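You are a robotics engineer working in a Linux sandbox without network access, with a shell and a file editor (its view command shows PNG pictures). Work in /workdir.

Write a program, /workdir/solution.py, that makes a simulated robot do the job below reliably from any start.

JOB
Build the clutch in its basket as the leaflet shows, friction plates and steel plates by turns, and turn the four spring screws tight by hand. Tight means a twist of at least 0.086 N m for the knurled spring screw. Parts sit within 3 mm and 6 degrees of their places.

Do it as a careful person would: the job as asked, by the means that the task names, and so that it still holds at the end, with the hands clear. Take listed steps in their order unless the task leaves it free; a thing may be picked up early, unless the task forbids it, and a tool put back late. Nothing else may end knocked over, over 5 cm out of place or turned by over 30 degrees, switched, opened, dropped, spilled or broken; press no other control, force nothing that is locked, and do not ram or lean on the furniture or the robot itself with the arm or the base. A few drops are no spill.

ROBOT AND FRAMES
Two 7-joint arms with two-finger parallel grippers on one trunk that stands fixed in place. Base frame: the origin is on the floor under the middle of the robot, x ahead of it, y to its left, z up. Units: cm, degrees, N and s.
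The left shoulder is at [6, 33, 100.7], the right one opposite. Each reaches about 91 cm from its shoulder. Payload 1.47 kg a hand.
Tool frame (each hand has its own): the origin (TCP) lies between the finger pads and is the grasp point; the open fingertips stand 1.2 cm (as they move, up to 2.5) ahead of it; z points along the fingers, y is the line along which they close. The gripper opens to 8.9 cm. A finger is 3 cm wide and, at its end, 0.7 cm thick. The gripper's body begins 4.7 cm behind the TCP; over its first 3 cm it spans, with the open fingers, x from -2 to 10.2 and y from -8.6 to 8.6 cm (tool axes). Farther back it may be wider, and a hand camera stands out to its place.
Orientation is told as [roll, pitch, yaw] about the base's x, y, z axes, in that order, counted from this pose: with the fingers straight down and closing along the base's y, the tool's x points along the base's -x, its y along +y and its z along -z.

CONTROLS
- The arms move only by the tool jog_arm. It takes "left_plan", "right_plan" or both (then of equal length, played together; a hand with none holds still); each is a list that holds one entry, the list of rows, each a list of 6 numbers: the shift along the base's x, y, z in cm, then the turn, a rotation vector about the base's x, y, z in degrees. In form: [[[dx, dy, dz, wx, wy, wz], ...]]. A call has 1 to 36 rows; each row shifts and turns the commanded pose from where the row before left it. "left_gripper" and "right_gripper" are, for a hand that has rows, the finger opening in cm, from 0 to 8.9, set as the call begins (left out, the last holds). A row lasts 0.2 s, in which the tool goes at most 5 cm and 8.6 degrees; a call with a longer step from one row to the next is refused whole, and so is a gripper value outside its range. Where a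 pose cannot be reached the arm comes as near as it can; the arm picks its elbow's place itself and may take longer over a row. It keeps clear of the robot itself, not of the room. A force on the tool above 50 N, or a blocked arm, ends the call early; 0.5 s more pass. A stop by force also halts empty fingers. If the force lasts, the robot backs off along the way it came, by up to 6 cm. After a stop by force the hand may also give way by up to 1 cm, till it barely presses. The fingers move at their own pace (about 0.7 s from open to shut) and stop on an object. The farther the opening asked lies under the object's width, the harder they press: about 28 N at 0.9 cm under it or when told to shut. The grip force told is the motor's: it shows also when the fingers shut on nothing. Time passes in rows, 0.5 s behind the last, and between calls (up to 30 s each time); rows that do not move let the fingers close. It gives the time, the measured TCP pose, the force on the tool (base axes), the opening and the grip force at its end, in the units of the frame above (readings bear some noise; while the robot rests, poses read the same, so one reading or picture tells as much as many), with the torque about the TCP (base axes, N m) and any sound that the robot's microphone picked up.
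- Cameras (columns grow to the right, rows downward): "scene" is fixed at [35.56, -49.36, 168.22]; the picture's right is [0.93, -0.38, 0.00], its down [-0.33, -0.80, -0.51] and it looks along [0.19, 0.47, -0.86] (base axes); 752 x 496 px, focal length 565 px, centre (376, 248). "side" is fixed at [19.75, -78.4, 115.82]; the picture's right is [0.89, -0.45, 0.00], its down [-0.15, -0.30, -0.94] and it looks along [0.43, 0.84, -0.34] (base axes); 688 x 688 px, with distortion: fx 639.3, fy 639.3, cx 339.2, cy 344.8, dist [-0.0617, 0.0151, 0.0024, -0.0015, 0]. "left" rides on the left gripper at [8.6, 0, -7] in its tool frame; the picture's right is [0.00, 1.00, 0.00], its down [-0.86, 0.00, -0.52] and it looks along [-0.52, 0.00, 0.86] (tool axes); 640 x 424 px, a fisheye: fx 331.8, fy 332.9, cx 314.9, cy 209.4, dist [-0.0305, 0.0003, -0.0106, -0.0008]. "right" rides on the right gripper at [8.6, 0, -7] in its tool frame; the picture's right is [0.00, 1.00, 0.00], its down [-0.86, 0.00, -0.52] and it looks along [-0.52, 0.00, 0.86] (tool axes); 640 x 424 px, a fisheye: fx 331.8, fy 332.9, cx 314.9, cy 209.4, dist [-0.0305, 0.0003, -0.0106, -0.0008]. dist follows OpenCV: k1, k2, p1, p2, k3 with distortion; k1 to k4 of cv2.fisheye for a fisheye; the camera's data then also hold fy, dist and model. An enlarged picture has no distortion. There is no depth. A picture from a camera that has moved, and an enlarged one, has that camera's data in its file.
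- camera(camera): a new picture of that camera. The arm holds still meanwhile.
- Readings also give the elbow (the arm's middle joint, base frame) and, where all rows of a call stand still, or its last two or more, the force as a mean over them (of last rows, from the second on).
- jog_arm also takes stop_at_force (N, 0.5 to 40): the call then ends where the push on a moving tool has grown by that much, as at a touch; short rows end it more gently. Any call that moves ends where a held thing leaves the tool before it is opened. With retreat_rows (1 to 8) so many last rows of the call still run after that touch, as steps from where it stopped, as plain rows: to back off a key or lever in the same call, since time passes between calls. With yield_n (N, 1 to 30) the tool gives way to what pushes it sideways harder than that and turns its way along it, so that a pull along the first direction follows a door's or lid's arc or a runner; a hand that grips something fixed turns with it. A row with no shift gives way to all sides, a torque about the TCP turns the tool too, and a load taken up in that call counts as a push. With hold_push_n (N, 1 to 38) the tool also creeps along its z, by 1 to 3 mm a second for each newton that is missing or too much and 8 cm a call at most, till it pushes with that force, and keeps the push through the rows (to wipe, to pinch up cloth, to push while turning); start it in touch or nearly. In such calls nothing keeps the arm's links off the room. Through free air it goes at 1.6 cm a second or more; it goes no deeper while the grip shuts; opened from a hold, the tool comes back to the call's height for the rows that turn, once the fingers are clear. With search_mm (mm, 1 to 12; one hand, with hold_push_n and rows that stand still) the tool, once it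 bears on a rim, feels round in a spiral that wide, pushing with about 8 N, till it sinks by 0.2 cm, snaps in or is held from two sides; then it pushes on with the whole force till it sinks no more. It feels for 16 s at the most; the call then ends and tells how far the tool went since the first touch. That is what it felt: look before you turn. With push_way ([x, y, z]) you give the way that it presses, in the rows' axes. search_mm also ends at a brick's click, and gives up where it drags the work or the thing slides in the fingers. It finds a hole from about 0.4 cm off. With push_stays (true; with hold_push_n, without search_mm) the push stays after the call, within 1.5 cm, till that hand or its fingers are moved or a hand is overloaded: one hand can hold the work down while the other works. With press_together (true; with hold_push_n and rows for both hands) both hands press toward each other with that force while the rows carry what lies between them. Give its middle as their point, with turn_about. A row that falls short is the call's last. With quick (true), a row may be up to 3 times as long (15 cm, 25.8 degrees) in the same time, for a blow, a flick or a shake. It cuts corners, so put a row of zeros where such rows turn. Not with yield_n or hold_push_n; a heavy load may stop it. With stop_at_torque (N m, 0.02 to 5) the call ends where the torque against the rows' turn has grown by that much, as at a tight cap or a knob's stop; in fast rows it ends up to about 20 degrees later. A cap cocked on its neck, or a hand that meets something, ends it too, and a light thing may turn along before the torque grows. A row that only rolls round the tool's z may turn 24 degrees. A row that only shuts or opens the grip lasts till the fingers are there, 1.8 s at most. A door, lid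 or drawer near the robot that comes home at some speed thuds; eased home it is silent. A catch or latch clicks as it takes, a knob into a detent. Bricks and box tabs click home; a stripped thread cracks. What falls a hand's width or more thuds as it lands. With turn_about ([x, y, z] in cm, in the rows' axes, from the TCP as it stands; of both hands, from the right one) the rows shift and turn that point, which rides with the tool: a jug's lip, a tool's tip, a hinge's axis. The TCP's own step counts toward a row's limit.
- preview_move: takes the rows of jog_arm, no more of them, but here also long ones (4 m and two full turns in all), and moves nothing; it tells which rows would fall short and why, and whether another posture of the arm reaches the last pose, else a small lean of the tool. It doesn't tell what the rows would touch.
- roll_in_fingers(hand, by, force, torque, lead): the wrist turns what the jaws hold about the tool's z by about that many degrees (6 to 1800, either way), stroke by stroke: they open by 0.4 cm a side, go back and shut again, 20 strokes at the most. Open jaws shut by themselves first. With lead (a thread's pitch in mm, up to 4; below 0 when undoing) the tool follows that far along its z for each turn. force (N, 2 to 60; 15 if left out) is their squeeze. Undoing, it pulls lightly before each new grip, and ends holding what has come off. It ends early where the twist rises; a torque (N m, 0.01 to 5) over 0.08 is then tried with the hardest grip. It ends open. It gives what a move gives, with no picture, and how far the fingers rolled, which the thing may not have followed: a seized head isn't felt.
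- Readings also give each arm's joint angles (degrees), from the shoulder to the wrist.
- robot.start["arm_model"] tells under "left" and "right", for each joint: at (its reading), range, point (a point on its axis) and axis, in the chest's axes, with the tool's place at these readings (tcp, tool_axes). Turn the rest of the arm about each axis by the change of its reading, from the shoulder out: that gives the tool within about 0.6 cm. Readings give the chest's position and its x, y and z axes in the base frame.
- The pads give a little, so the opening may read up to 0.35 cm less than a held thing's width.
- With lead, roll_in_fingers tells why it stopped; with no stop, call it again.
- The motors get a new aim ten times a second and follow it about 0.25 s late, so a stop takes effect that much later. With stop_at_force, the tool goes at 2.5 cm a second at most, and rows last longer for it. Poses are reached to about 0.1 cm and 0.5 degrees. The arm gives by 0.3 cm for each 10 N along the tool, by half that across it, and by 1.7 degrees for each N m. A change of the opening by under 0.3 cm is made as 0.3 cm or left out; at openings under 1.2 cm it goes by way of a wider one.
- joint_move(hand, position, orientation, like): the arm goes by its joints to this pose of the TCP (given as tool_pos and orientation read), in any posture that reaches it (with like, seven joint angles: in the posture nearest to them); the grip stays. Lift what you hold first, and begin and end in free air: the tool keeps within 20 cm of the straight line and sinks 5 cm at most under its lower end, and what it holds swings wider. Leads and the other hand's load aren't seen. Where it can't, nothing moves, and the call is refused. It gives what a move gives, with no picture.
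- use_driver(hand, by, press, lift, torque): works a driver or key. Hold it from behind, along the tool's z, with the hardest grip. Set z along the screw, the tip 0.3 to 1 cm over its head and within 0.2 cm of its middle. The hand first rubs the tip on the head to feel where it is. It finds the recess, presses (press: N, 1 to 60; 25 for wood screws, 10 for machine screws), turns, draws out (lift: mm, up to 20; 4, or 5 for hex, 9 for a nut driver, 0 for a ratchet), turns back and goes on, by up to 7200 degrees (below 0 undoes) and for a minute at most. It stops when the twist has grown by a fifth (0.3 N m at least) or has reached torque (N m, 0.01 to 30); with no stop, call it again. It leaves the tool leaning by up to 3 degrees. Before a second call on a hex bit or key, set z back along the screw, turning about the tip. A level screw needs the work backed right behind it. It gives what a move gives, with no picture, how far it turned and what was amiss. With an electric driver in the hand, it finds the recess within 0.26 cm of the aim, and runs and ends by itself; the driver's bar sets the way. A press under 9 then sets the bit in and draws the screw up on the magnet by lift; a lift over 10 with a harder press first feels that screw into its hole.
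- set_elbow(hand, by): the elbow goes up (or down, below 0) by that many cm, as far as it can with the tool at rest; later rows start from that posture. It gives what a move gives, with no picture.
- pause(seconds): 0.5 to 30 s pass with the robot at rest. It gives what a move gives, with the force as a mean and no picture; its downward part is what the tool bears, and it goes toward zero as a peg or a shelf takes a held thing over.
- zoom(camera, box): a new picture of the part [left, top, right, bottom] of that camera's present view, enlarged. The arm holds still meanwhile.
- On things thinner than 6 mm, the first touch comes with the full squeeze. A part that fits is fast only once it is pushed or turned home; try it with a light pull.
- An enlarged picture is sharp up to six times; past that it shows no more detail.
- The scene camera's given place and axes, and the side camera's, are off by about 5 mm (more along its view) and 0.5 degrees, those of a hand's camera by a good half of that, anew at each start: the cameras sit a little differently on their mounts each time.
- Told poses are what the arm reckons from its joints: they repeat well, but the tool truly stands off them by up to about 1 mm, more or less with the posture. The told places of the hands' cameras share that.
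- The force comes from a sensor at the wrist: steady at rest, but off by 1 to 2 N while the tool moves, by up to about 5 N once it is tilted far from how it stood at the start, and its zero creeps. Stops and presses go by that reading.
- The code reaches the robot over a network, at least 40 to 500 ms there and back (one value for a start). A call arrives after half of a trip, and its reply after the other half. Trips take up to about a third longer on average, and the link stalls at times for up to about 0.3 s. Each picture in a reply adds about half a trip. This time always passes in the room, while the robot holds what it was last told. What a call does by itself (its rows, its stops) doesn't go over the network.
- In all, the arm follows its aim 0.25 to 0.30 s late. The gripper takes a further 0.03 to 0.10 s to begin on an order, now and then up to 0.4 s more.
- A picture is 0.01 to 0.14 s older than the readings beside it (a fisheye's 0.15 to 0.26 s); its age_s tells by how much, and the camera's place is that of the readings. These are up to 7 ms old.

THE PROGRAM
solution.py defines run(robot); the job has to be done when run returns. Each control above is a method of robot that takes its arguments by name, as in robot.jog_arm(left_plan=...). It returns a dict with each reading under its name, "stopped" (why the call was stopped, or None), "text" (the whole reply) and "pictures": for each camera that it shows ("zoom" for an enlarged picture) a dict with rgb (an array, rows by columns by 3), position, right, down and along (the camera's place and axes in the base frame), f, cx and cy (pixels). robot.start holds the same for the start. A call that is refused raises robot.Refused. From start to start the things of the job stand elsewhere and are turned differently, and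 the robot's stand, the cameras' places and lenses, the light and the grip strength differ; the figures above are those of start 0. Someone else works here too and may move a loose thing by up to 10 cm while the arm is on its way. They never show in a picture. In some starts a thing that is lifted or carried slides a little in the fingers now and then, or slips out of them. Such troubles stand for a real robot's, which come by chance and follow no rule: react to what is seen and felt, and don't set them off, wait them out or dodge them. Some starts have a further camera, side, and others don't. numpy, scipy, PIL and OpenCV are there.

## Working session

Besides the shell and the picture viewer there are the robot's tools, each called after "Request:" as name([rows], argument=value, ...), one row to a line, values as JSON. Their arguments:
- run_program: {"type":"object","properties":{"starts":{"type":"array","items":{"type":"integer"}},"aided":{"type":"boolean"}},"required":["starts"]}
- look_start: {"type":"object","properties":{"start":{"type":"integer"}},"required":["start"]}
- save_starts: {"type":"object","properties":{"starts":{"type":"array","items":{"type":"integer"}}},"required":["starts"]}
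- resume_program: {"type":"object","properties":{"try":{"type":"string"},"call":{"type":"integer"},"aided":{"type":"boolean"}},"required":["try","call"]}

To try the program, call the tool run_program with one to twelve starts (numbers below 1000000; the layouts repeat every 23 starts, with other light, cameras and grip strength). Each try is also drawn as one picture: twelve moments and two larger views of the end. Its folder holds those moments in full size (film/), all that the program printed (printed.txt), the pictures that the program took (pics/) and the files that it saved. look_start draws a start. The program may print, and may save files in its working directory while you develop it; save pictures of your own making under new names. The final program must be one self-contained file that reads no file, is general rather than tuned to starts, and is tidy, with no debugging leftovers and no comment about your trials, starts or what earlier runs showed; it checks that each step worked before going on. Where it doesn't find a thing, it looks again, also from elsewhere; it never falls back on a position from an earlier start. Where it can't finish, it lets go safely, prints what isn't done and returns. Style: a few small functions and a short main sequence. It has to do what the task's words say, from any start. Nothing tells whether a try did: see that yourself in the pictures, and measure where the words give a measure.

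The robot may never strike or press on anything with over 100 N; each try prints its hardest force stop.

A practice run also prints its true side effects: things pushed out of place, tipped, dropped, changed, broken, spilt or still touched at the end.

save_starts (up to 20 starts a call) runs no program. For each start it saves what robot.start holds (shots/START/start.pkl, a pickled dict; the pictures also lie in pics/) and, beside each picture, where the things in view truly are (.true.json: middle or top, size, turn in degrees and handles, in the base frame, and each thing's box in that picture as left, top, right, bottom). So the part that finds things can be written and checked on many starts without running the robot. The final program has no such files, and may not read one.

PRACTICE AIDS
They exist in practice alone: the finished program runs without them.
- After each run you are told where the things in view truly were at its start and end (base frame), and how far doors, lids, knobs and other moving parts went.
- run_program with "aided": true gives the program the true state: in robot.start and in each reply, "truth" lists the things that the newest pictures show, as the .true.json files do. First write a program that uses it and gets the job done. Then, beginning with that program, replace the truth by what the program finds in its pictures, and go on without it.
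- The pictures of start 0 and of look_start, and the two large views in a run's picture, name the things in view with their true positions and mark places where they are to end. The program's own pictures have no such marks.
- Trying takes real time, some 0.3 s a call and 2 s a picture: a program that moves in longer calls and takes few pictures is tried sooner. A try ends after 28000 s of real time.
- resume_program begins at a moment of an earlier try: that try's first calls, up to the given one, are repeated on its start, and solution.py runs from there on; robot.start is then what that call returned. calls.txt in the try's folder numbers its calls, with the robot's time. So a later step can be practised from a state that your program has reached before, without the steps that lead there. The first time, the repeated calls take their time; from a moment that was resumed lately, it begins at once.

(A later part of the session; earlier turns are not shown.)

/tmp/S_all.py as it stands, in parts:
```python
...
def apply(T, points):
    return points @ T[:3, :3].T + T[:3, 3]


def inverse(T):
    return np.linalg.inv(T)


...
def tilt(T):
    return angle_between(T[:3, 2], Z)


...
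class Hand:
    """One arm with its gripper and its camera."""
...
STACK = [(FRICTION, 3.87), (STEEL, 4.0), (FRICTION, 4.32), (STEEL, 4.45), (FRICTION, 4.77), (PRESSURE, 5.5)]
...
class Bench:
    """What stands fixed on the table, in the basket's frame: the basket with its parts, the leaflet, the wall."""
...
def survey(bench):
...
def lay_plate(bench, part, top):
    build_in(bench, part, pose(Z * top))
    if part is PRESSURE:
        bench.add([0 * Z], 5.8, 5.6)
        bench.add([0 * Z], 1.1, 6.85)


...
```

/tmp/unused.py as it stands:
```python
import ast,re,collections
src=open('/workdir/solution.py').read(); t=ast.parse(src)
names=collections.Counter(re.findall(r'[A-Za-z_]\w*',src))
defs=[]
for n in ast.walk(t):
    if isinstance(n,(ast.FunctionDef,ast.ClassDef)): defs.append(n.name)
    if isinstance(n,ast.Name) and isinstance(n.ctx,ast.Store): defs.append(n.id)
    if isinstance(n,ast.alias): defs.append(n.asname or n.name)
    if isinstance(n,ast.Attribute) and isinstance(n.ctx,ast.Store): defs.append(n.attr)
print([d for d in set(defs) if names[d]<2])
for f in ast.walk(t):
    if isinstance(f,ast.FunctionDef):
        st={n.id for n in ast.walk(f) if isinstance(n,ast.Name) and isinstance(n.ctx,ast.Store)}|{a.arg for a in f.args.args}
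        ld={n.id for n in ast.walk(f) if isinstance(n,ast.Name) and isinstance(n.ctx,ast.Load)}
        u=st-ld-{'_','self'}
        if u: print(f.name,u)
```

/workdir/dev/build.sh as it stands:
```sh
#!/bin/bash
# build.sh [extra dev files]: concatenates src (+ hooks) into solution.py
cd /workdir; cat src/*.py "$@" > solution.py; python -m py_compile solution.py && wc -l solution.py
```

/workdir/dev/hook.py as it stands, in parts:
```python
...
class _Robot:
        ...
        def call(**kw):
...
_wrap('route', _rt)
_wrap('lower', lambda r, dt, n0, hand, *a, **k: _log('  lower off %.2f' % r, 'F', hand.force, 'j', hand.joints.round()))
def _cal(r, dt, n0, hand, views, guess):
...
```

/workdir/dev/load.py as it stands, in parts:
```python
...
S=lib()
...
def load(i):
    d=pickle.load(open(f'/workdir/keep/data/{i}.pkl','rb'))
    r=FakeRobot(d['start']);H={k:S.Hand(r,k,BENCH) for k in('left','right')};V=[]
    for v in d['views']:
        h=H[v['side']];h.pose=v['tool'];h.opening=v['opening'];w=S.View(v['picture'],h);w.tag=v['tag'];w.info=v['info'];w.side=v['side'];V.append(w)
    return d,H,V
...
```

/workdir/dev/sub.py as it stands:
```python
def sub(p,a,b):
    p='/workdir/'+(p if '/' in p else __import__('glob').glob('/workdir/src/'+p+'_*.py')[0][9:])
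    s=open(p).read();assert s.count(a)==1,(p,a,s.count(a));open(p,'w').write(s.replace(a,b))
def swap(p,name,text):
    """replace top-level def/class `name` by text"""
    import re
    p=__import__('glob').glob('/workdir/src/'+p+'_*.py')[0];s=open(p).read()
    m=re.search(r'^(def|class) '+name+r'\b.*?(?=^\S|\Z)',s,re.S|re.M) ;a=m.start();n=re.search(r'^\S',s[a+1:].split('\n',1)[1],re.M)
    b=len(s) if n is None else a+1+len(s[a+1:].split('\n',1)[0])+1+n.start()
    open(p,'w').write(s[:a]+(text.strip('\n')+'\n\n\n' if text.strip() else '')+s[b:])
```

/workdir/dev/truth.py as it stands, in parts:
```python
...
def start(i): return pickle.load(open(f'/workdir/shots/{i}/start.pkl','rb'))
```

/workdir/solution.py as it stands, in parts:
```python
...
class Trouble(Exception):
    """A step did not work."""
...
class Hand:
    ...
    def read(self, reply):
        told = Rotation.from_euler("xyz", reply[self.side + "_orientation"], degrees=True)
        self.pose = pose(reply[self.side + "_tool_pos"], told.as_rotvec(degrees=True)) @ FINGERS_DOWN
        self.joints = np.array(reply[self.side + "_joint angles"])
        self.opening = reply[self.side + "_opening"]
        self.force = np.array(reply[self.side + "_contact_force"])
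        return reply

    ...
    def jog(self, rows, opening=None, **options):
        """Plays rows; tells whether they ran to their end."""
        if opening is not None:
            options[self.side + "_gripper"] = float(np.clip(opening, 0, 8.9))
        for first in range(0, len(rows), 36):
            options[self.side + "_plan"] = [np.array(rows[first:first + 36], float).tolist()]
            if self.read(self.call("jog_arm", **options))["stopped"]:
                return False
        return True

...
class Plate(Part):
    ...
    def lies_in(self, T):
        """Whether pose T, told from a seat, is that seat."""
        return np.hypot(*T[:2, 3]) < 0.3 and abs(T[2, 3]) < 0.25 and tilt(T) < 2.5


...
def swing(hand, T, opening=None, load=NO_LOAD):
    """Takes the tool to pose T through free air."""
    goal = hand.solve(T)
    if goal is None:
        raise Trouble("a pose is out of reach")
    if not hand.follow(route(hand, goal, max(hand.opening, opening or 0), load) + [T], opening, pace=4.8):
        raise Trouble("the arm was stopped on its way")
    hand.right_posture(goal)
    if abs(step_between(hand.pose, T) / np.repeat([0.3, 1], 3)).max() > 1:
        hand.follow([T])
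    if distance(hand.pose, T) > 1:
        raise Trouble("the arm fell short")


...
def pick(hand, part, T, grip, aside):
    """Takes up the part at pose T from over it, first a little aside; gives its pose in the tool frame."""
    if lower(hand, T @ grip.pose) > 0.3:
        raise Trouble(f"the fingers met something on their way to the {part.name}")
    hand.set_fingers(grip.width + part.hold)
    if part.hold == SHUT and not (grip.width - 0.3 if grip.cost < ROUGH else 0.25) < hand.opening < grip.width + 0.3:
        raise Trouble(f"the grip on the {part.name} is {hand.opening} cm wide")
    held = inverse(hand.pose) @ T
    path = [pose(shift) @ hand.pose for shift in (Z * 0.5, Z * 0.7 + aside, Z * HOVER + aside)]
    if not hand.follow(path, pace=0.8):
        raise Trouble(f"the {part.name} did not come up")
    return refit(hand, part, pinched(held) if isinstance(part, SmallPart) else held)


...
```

View /tmp/a.png

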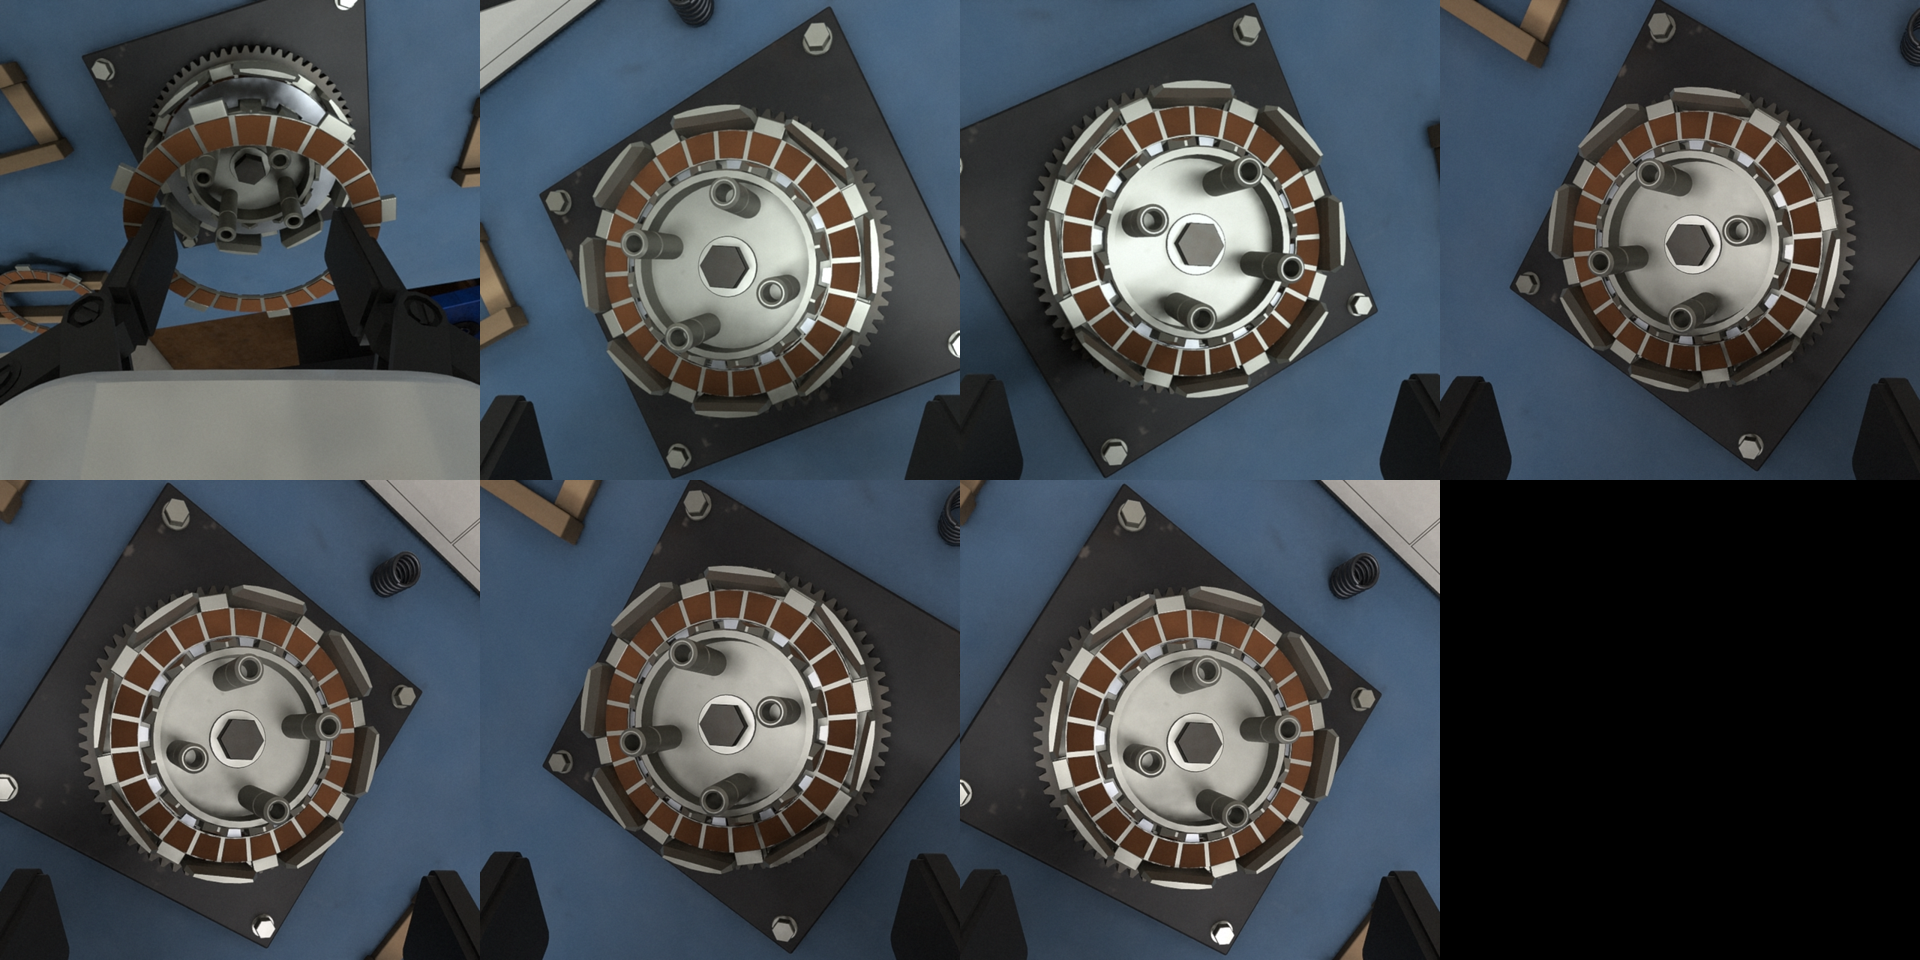

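```bash
cd /workdir && cat > dev/seats.py <<'E'
import sys; sys.path.insert(0,'dev')
from load import *
rows=[]
for d in sorted(sum([glob.glob('runs/%s_*'%p) for p in sys.argv[1:]],[])):
    if not os.path.exists(d+'/recs.pkl'): continue
    D=pickle.load(open(d+'/recs.pkl','rb'))
    for x in D['recs']:
        if x[0]=='inspect' and 'plate' in x[3] and x[5] is not None:
            side=D['views'][x[2]]['side'];B=D[side]['basket']
            T=S.inverse(B)@x[5]
            if np.hypot(*T[:2,3])<2:
                seat=np.round(S.apply(S.inverse(B),x[4])[2],2)
                rows.append((d[5:],x[2],x[3],side,seat,np.hypot(*T[:2,3]),T[2,3]-seat,S.tilt(T)))
for name,seat in sorted({(r[2],r[4]) for r in rows}):
    a=np.array([r[5:] for r in rows if r[2]==name and r[4]==seat])
    print(name,seat,len(a),'xy',np.percentile(a[:,0],[50,90,100]),'dz',np.percentile(a[:,1],[0,10,50,90,100]),'tilt',np.percentile(a[:,2],[50,90,100]))
for r in rows:
    if r[5]>.2 or abs(r[6])>.15 or r[7]>1.5: print(r[:5],np.array(r[5:]))
E
dev/py dev/seats.py 034 037 038 040; cat runs/041_start102/pics/137_zoom.json
```

```text
friction plate 3.87 45 xy [0.07 0.1  0.13] dz [-0.05 -0.01  0.03  0.06  0.17] tilt [0.17 0.33 0.49]
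friction plate 4.32 45 xy [0.05 0.1  0.13] dz [0.01 0.02 0.06 0.09 0.15] tilt [0.2  0.35 0.44]
friction plate 4.77 45 xy [0.05 0.1  0.11] dz [-0.    0.02  0.06  0.09  0.12] tilt [0.18 0.34 0.41]
pressure plate 5.5 44 xy [0.05 0.07 0.1 ] dz [-0.01  0.    0.02  0.05  0.09] tilt [0.4  0.69 0.92]
steel plate 4.0 46 xy [0.06 0.1  0.13] dz [-0.05  0.04  0.07  0.13  0.26] tilt [0.22 0.47 1.02]
steel plate 4.3 1 xy [0.13 0.13 0.13] dz [-0.18 -0.18 -0.18 -0.18 -0.18] tilt [0.81 0.81 0.81]
steel plate 4.45 45 xy [0.07 0.1  0.13] dz [-0.07  0.01  0.09  0.12  0.19] tilt [0.24 0.44 1.73]
('034_start25', 139, 'steel plate', 'right', np.float64(4.45)) [0.08 0.16 0.37]
('037_start46', 144, 'steel plate', 'right', np.float64(4.45)) [0.04 0.17 0.08]
('038_start57', 138, 'steel plate', 'right', np.float64(4.45)) [ 0.12 -0.07  1.73]
('038_start58', 87, 'steel plate', 'right', np.float64(4.0)) [0.04 0.26 1.02]
('038_start58', 96, 'steel plate', 'left', np.float64(4.3)) [ 0.13 -0.18  0.81]
('038_start62', 59, 'friction plate', 'left', np.float64(3.87)) [0.07 0.17 0.21]
('040_start69', 141, 'steel plate', 'right', np.float64(4.45)) [0.06 0.19 1.06]
('040_start78', 87, 'steel plate', 'right', np.float64(4.0)) [0.05 0.15 0.16]
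{"position": [61.89, -1.27, 97.36], "right": [-0.4266, -0.862, -0.2738], "down": [-0.9043, 0.4112, 0.1145], "along": [0.0139, 0.2965, -0.9549], "f": 644.7, "cx": 321.0, "cy": 427.1, "age_s": 0.202}
```

```bash
cd /workdir && cat > /tmp/x.py <<'E'
def _run(robot):
    bench = Bench()
    bench.hands = [Hand(robot, side, bench) for side in ("left", "right")]
    survey(bench)
    for part, top in STACK[:3]:
        lay_plate(bench, part, top)
E
dev/build.sh dev/hook.py /tmp/x.py
```

```text
1387 solution.py
```

Request:
run_program(starts=[102], aided=true)

```text
start 102: the program ran to its end; ended at 256 s after 115 calls; force stops 0; side effects: none; picture: runs/042_start102/film.png
truly, at the start (base frame, cm): brown friction plate middle [52.2, 28.4, 75.5], turned -102.0 degrees; plain steel plate middle [58.9, -17.7, 75.5], turned -88.0 degrees; brown friction plate middle [55.5, 43.4, 75.5], turned -84.0 degrees; plain steel plate middle [56.6, -32.5, 75.5], turned -66.0 degrees; brown friction plate middle [70.0, 23.3, 75.5], turned -54.0 degrees; red pressure plate middle [70.4, 41.6, 76.4], turned -74.0 degrees; clutch spring middle [76.2, 0.7, 75.1], turned 180.0 degrees; clutch spring middle [70.6, -20.5, 75.1], turned 168.0 degrees; clutch spring middle [67.9, -29.5, 75.1], turned -37.0 degrees; clutch spring middle [67.5, -24.4, 75.1], turned 169.0 degrees; knurled spring screw middle [75.1, -21.3, 76.0], turned -90.0 degrees; knurled spring screw middle [86.3, -21.4, 75.0], turned 74.0 degrees; knurled spring screw middle [75.1, -30.1, 76.0], turned -90.0 degrees; knurled spring screw middle [78.6, -36.2, 75.0], turned -123.0 degrees; wooden plate rest middle [57.8, -25.1, 74.7], turned -99.0 degrees; wooden plate rest middle [53.8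, 35.9, 74.7], turned -102.0 degrees
truly, at the end (base frame, cm): brown friction plate middle [52.2, 28.4, 75.5], turned -102.0 degrees; plain steel plate middle [64.0, 4.0, 78.0], turned -61.0 degrees; brown friction plate middle [64.0, 4.0, 78.2], turned -90.0 degrees; plain steel plate middle [56.6, -32.5, 75.5], turned -66.0 degrees; brown friction plate middle [63.9, 3.9, 77.7], turned -45.0 degrees; red pressure plate middle [70.4, 41.6, 76.4], turned -74.0 degrees; clutch spring middle [76.2, 0.7, 75.1], turned 180.0 degrees; clutch spring middle [70.6, -20.5, 75.1], turned 168.0 degrees; clutch spring middle [67.9, -29.5, 75.1], turned -37.0 degrees; clutch spring middle [67.5, -24.4, 75.1], turned 169.0 degrees; knurled spring screw middle [75.1, -21.3, 76.0], turned -90.0 degrees; knurled spring screw middle [86.3, -21.4, 75.0], turned 74.0 degrees; knurled spring screw middle [75.1, -30.1, 76.0], turned -90.0 degrees; knurled spring screw middle [78.6, -36.2, 75.0], turned -123.0 degrees; wooden plate rest middle [70.0, 31.0, 74.7], turned -90.0 degrees; leaflet middle [88.9, 4.0, 87.3], turned -90.0 degrees
```

```bash
cd /workdir && cp keep/final_041.py solution.py; cut -c1-190 runs/042_start102/log.txt | grep -v "carry\|lower\|refit\|reach_for"
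```

```text
[17 46s] calibrate left True 5 [63.89  4.03 73.98] [ 8.48 -0.21 -7.41] [0.94 0.87 0.85 0.82 0.81 0.8  0.8  0.79 0.78 0.72]
[33 87s] calibrate right True 5 [64.05  3.89 74.06] [ 8.87  0.25 -7.46] [0.94 0.85 0.83 0.82 0.81 0.79 0.78 0.78 0.78 0.67]
[38 101s] candidates friction plate [[70.0, 23.0], [55.0, 44.0], [52.0, 29.0]]
[44 111s] inspect l friction plate q0.90 s0.76 [69.89 23.28 75.59] tilt 0 err [-0.11 -0.02  0.09] true tilt 0 0.6s
[44 111s] plan l total 1.8 grip 0.0 crowd 0.0 w6.72 lean 0 goal [0.   0.   5.63] 0.5s
[62 144s] inspect l friction plate q0.75 s0.72 [63.83  3.93 77.84] tilt 0 err [-0.07  0.03  0.14] true tilt 0 1.1s
[65 154s] candidates steel plate [[59.0, -18.0], [57.0, -32.0]]
[71 164s] inspect r steel plate q1.00 s0.98 [ 58.94 -17.8   75.44] tilt 0 err [ 0.04 -0.1  -0.06] true tilt 0 0.7s
[71 164s] plan r total 2.7 grip 0.0 crowd 0.3 w6.50 lean 0 goal [0.  0.  5.6] 0.4s
[88 198s] inspect r steel plate q0.84 s1.00 [64.02  3.93 77.98] tilt 0 err [ 0.02 -0.07 -0.02] true tilt 0 1.2s
[92 210s] candidates friction plate [[55.0, 44.0], [52.0, 29.0]]
[97 219s] inspect l friction plate q0.89 s0.76 [55.43 43.37 75.68] tilt 0 err [-0.07 -0.03  0.18] true tilt 0 0.7s
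[97 219s] plan l total 1.3 grip 0.0 crowd 0.0 w6.72 lean 0 goal [0.  0.  5.6] 0.6s
[115 255s] inspect l friction plate q0.83 s0.77 [63.88  3.94 78.37] tilt 0 err [-0.12 -0.06  0.17] true tilt 0 0.9s
```

```bash
cd /workdir && dev/py - <<'E'
import sys; sys.path.insert(0,'dev')
from sub import *
sub('e','< 0.3 and abs(T[2, 3]) < 0.25 and tilt(T) < 2.5','< 0.3 and -0.25 < T[2, 3] < 0.33 and tilt(T) < 2.5')
sub('b','''        self.force = np.array(reply[self.side + "_contact_force"])
''','''        self.stop = reply.get("stopped")
''')
sub('b','''            if self.read(self.call("jog_arm", **options))["stopped"]:
''','''            self.read(self.call("jog_arm", **options))
            if self.stop:
''')
sub('g','raise Trouble("the arm was stopped on its way")','raise Trouble(f"the arm did not get there ({hand.stop})")')
sub('i','raise Trouble(f"the {part.name} did not come up")','raise Trouble(f"the {part.name} did not come up ({hand.stop})")')
E
grep -n "\.force" src/*.py dev/hook.py | cut -c1-160; sed -i "s/'F', hand.force, //" dev/hook.py; dev/build.sh; awk 'length>120' solution.py | wc -l; python /tmp/unused.py; dev/py -c "
import pickle; d=pickle.load(open('shots/0/start.pkl','rb')); print(type(d), d.get('stopped','missing'))"
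dev/py - <<'E'
from PIL import Image
import numpy as np,glob,os
fs=sorted(glob.glob('runs/041_start107/pics/*.png'),key=lambda f:int(os.path.basename(f).split('_')[0]))
fs=[f for f in fs if '/000_' not in f]
calls=[int(l.split()[0]) for l in open('runs/041_start107/calls.txt') if l.split()[-1] in('zoom','camera')]
m=dict(zip(calls,fs))
ims=[np.array(Image.open(m[c]).convert('RGB').resize((560,400))) for c in (422,439,448,462,464,467)]
Image.fromarray(np.vstack([np.hstack(ims[:3]),np.hstack(ims[3:])])).save('/tmp/a.png')
E
```

```text
dev/hook.py:67:_wrap('lower', lambda r, dt, n0, hand, *a, **k: _log('  lower off %.2f' % r, 'F', hand.force, 'j', hand.joints.round()))
1302 solution.py
0
[]
shape {'eye'}
guesses {'ground'}
grips {'height'}
grips {'height'}
grips {'height'}
<class 'dict'> None
```

View /tmp/a.png

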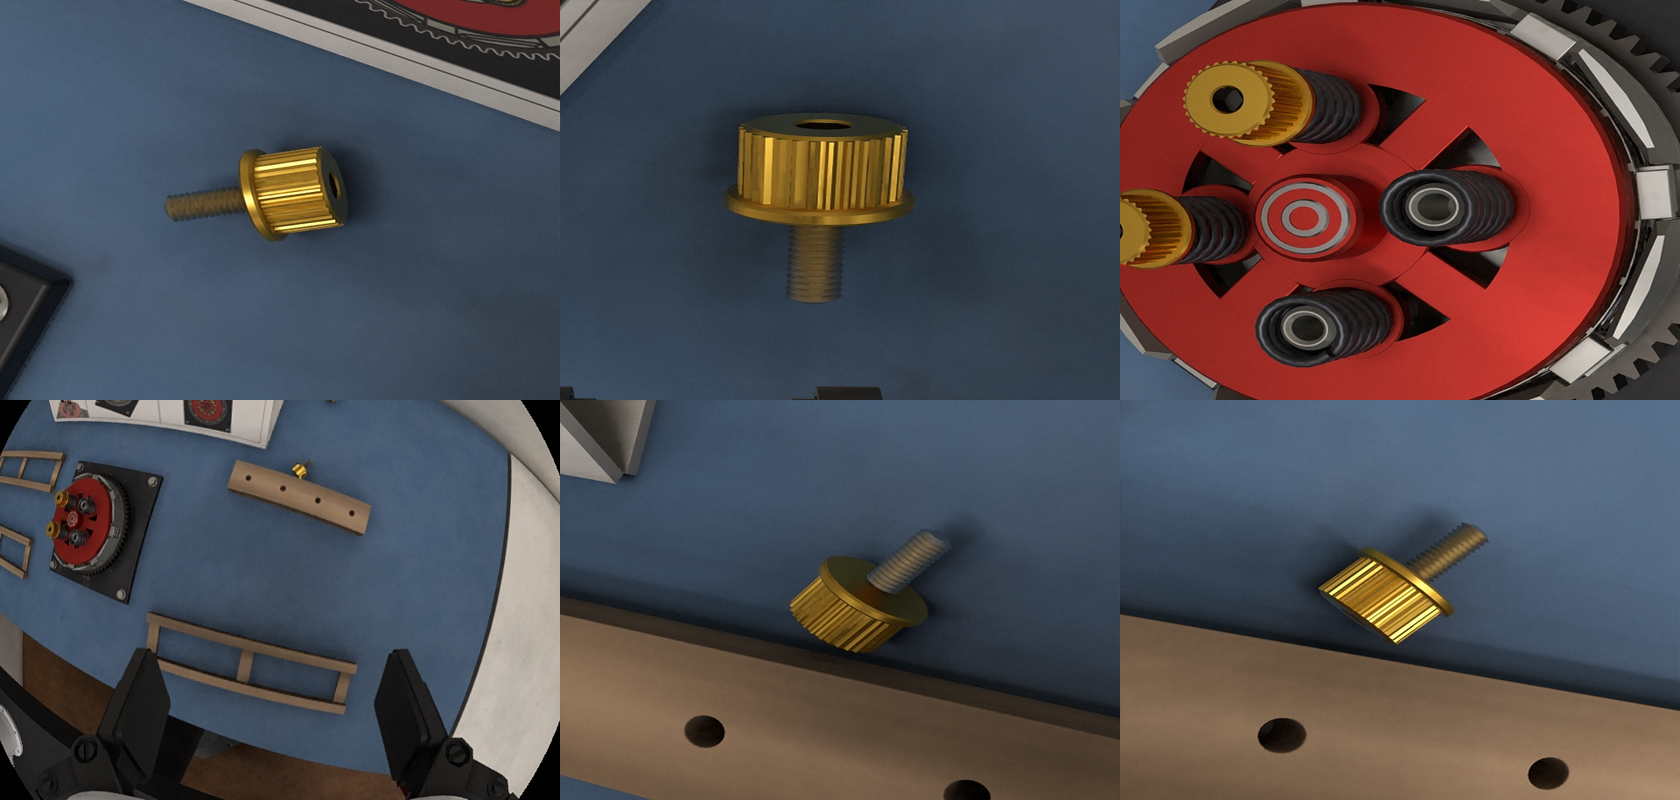

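```bash
cd /workdir && cp solution.py keep/final_043.py; cp -r src keep/src_043; grep -c hook solution.py
```

```text
0
```

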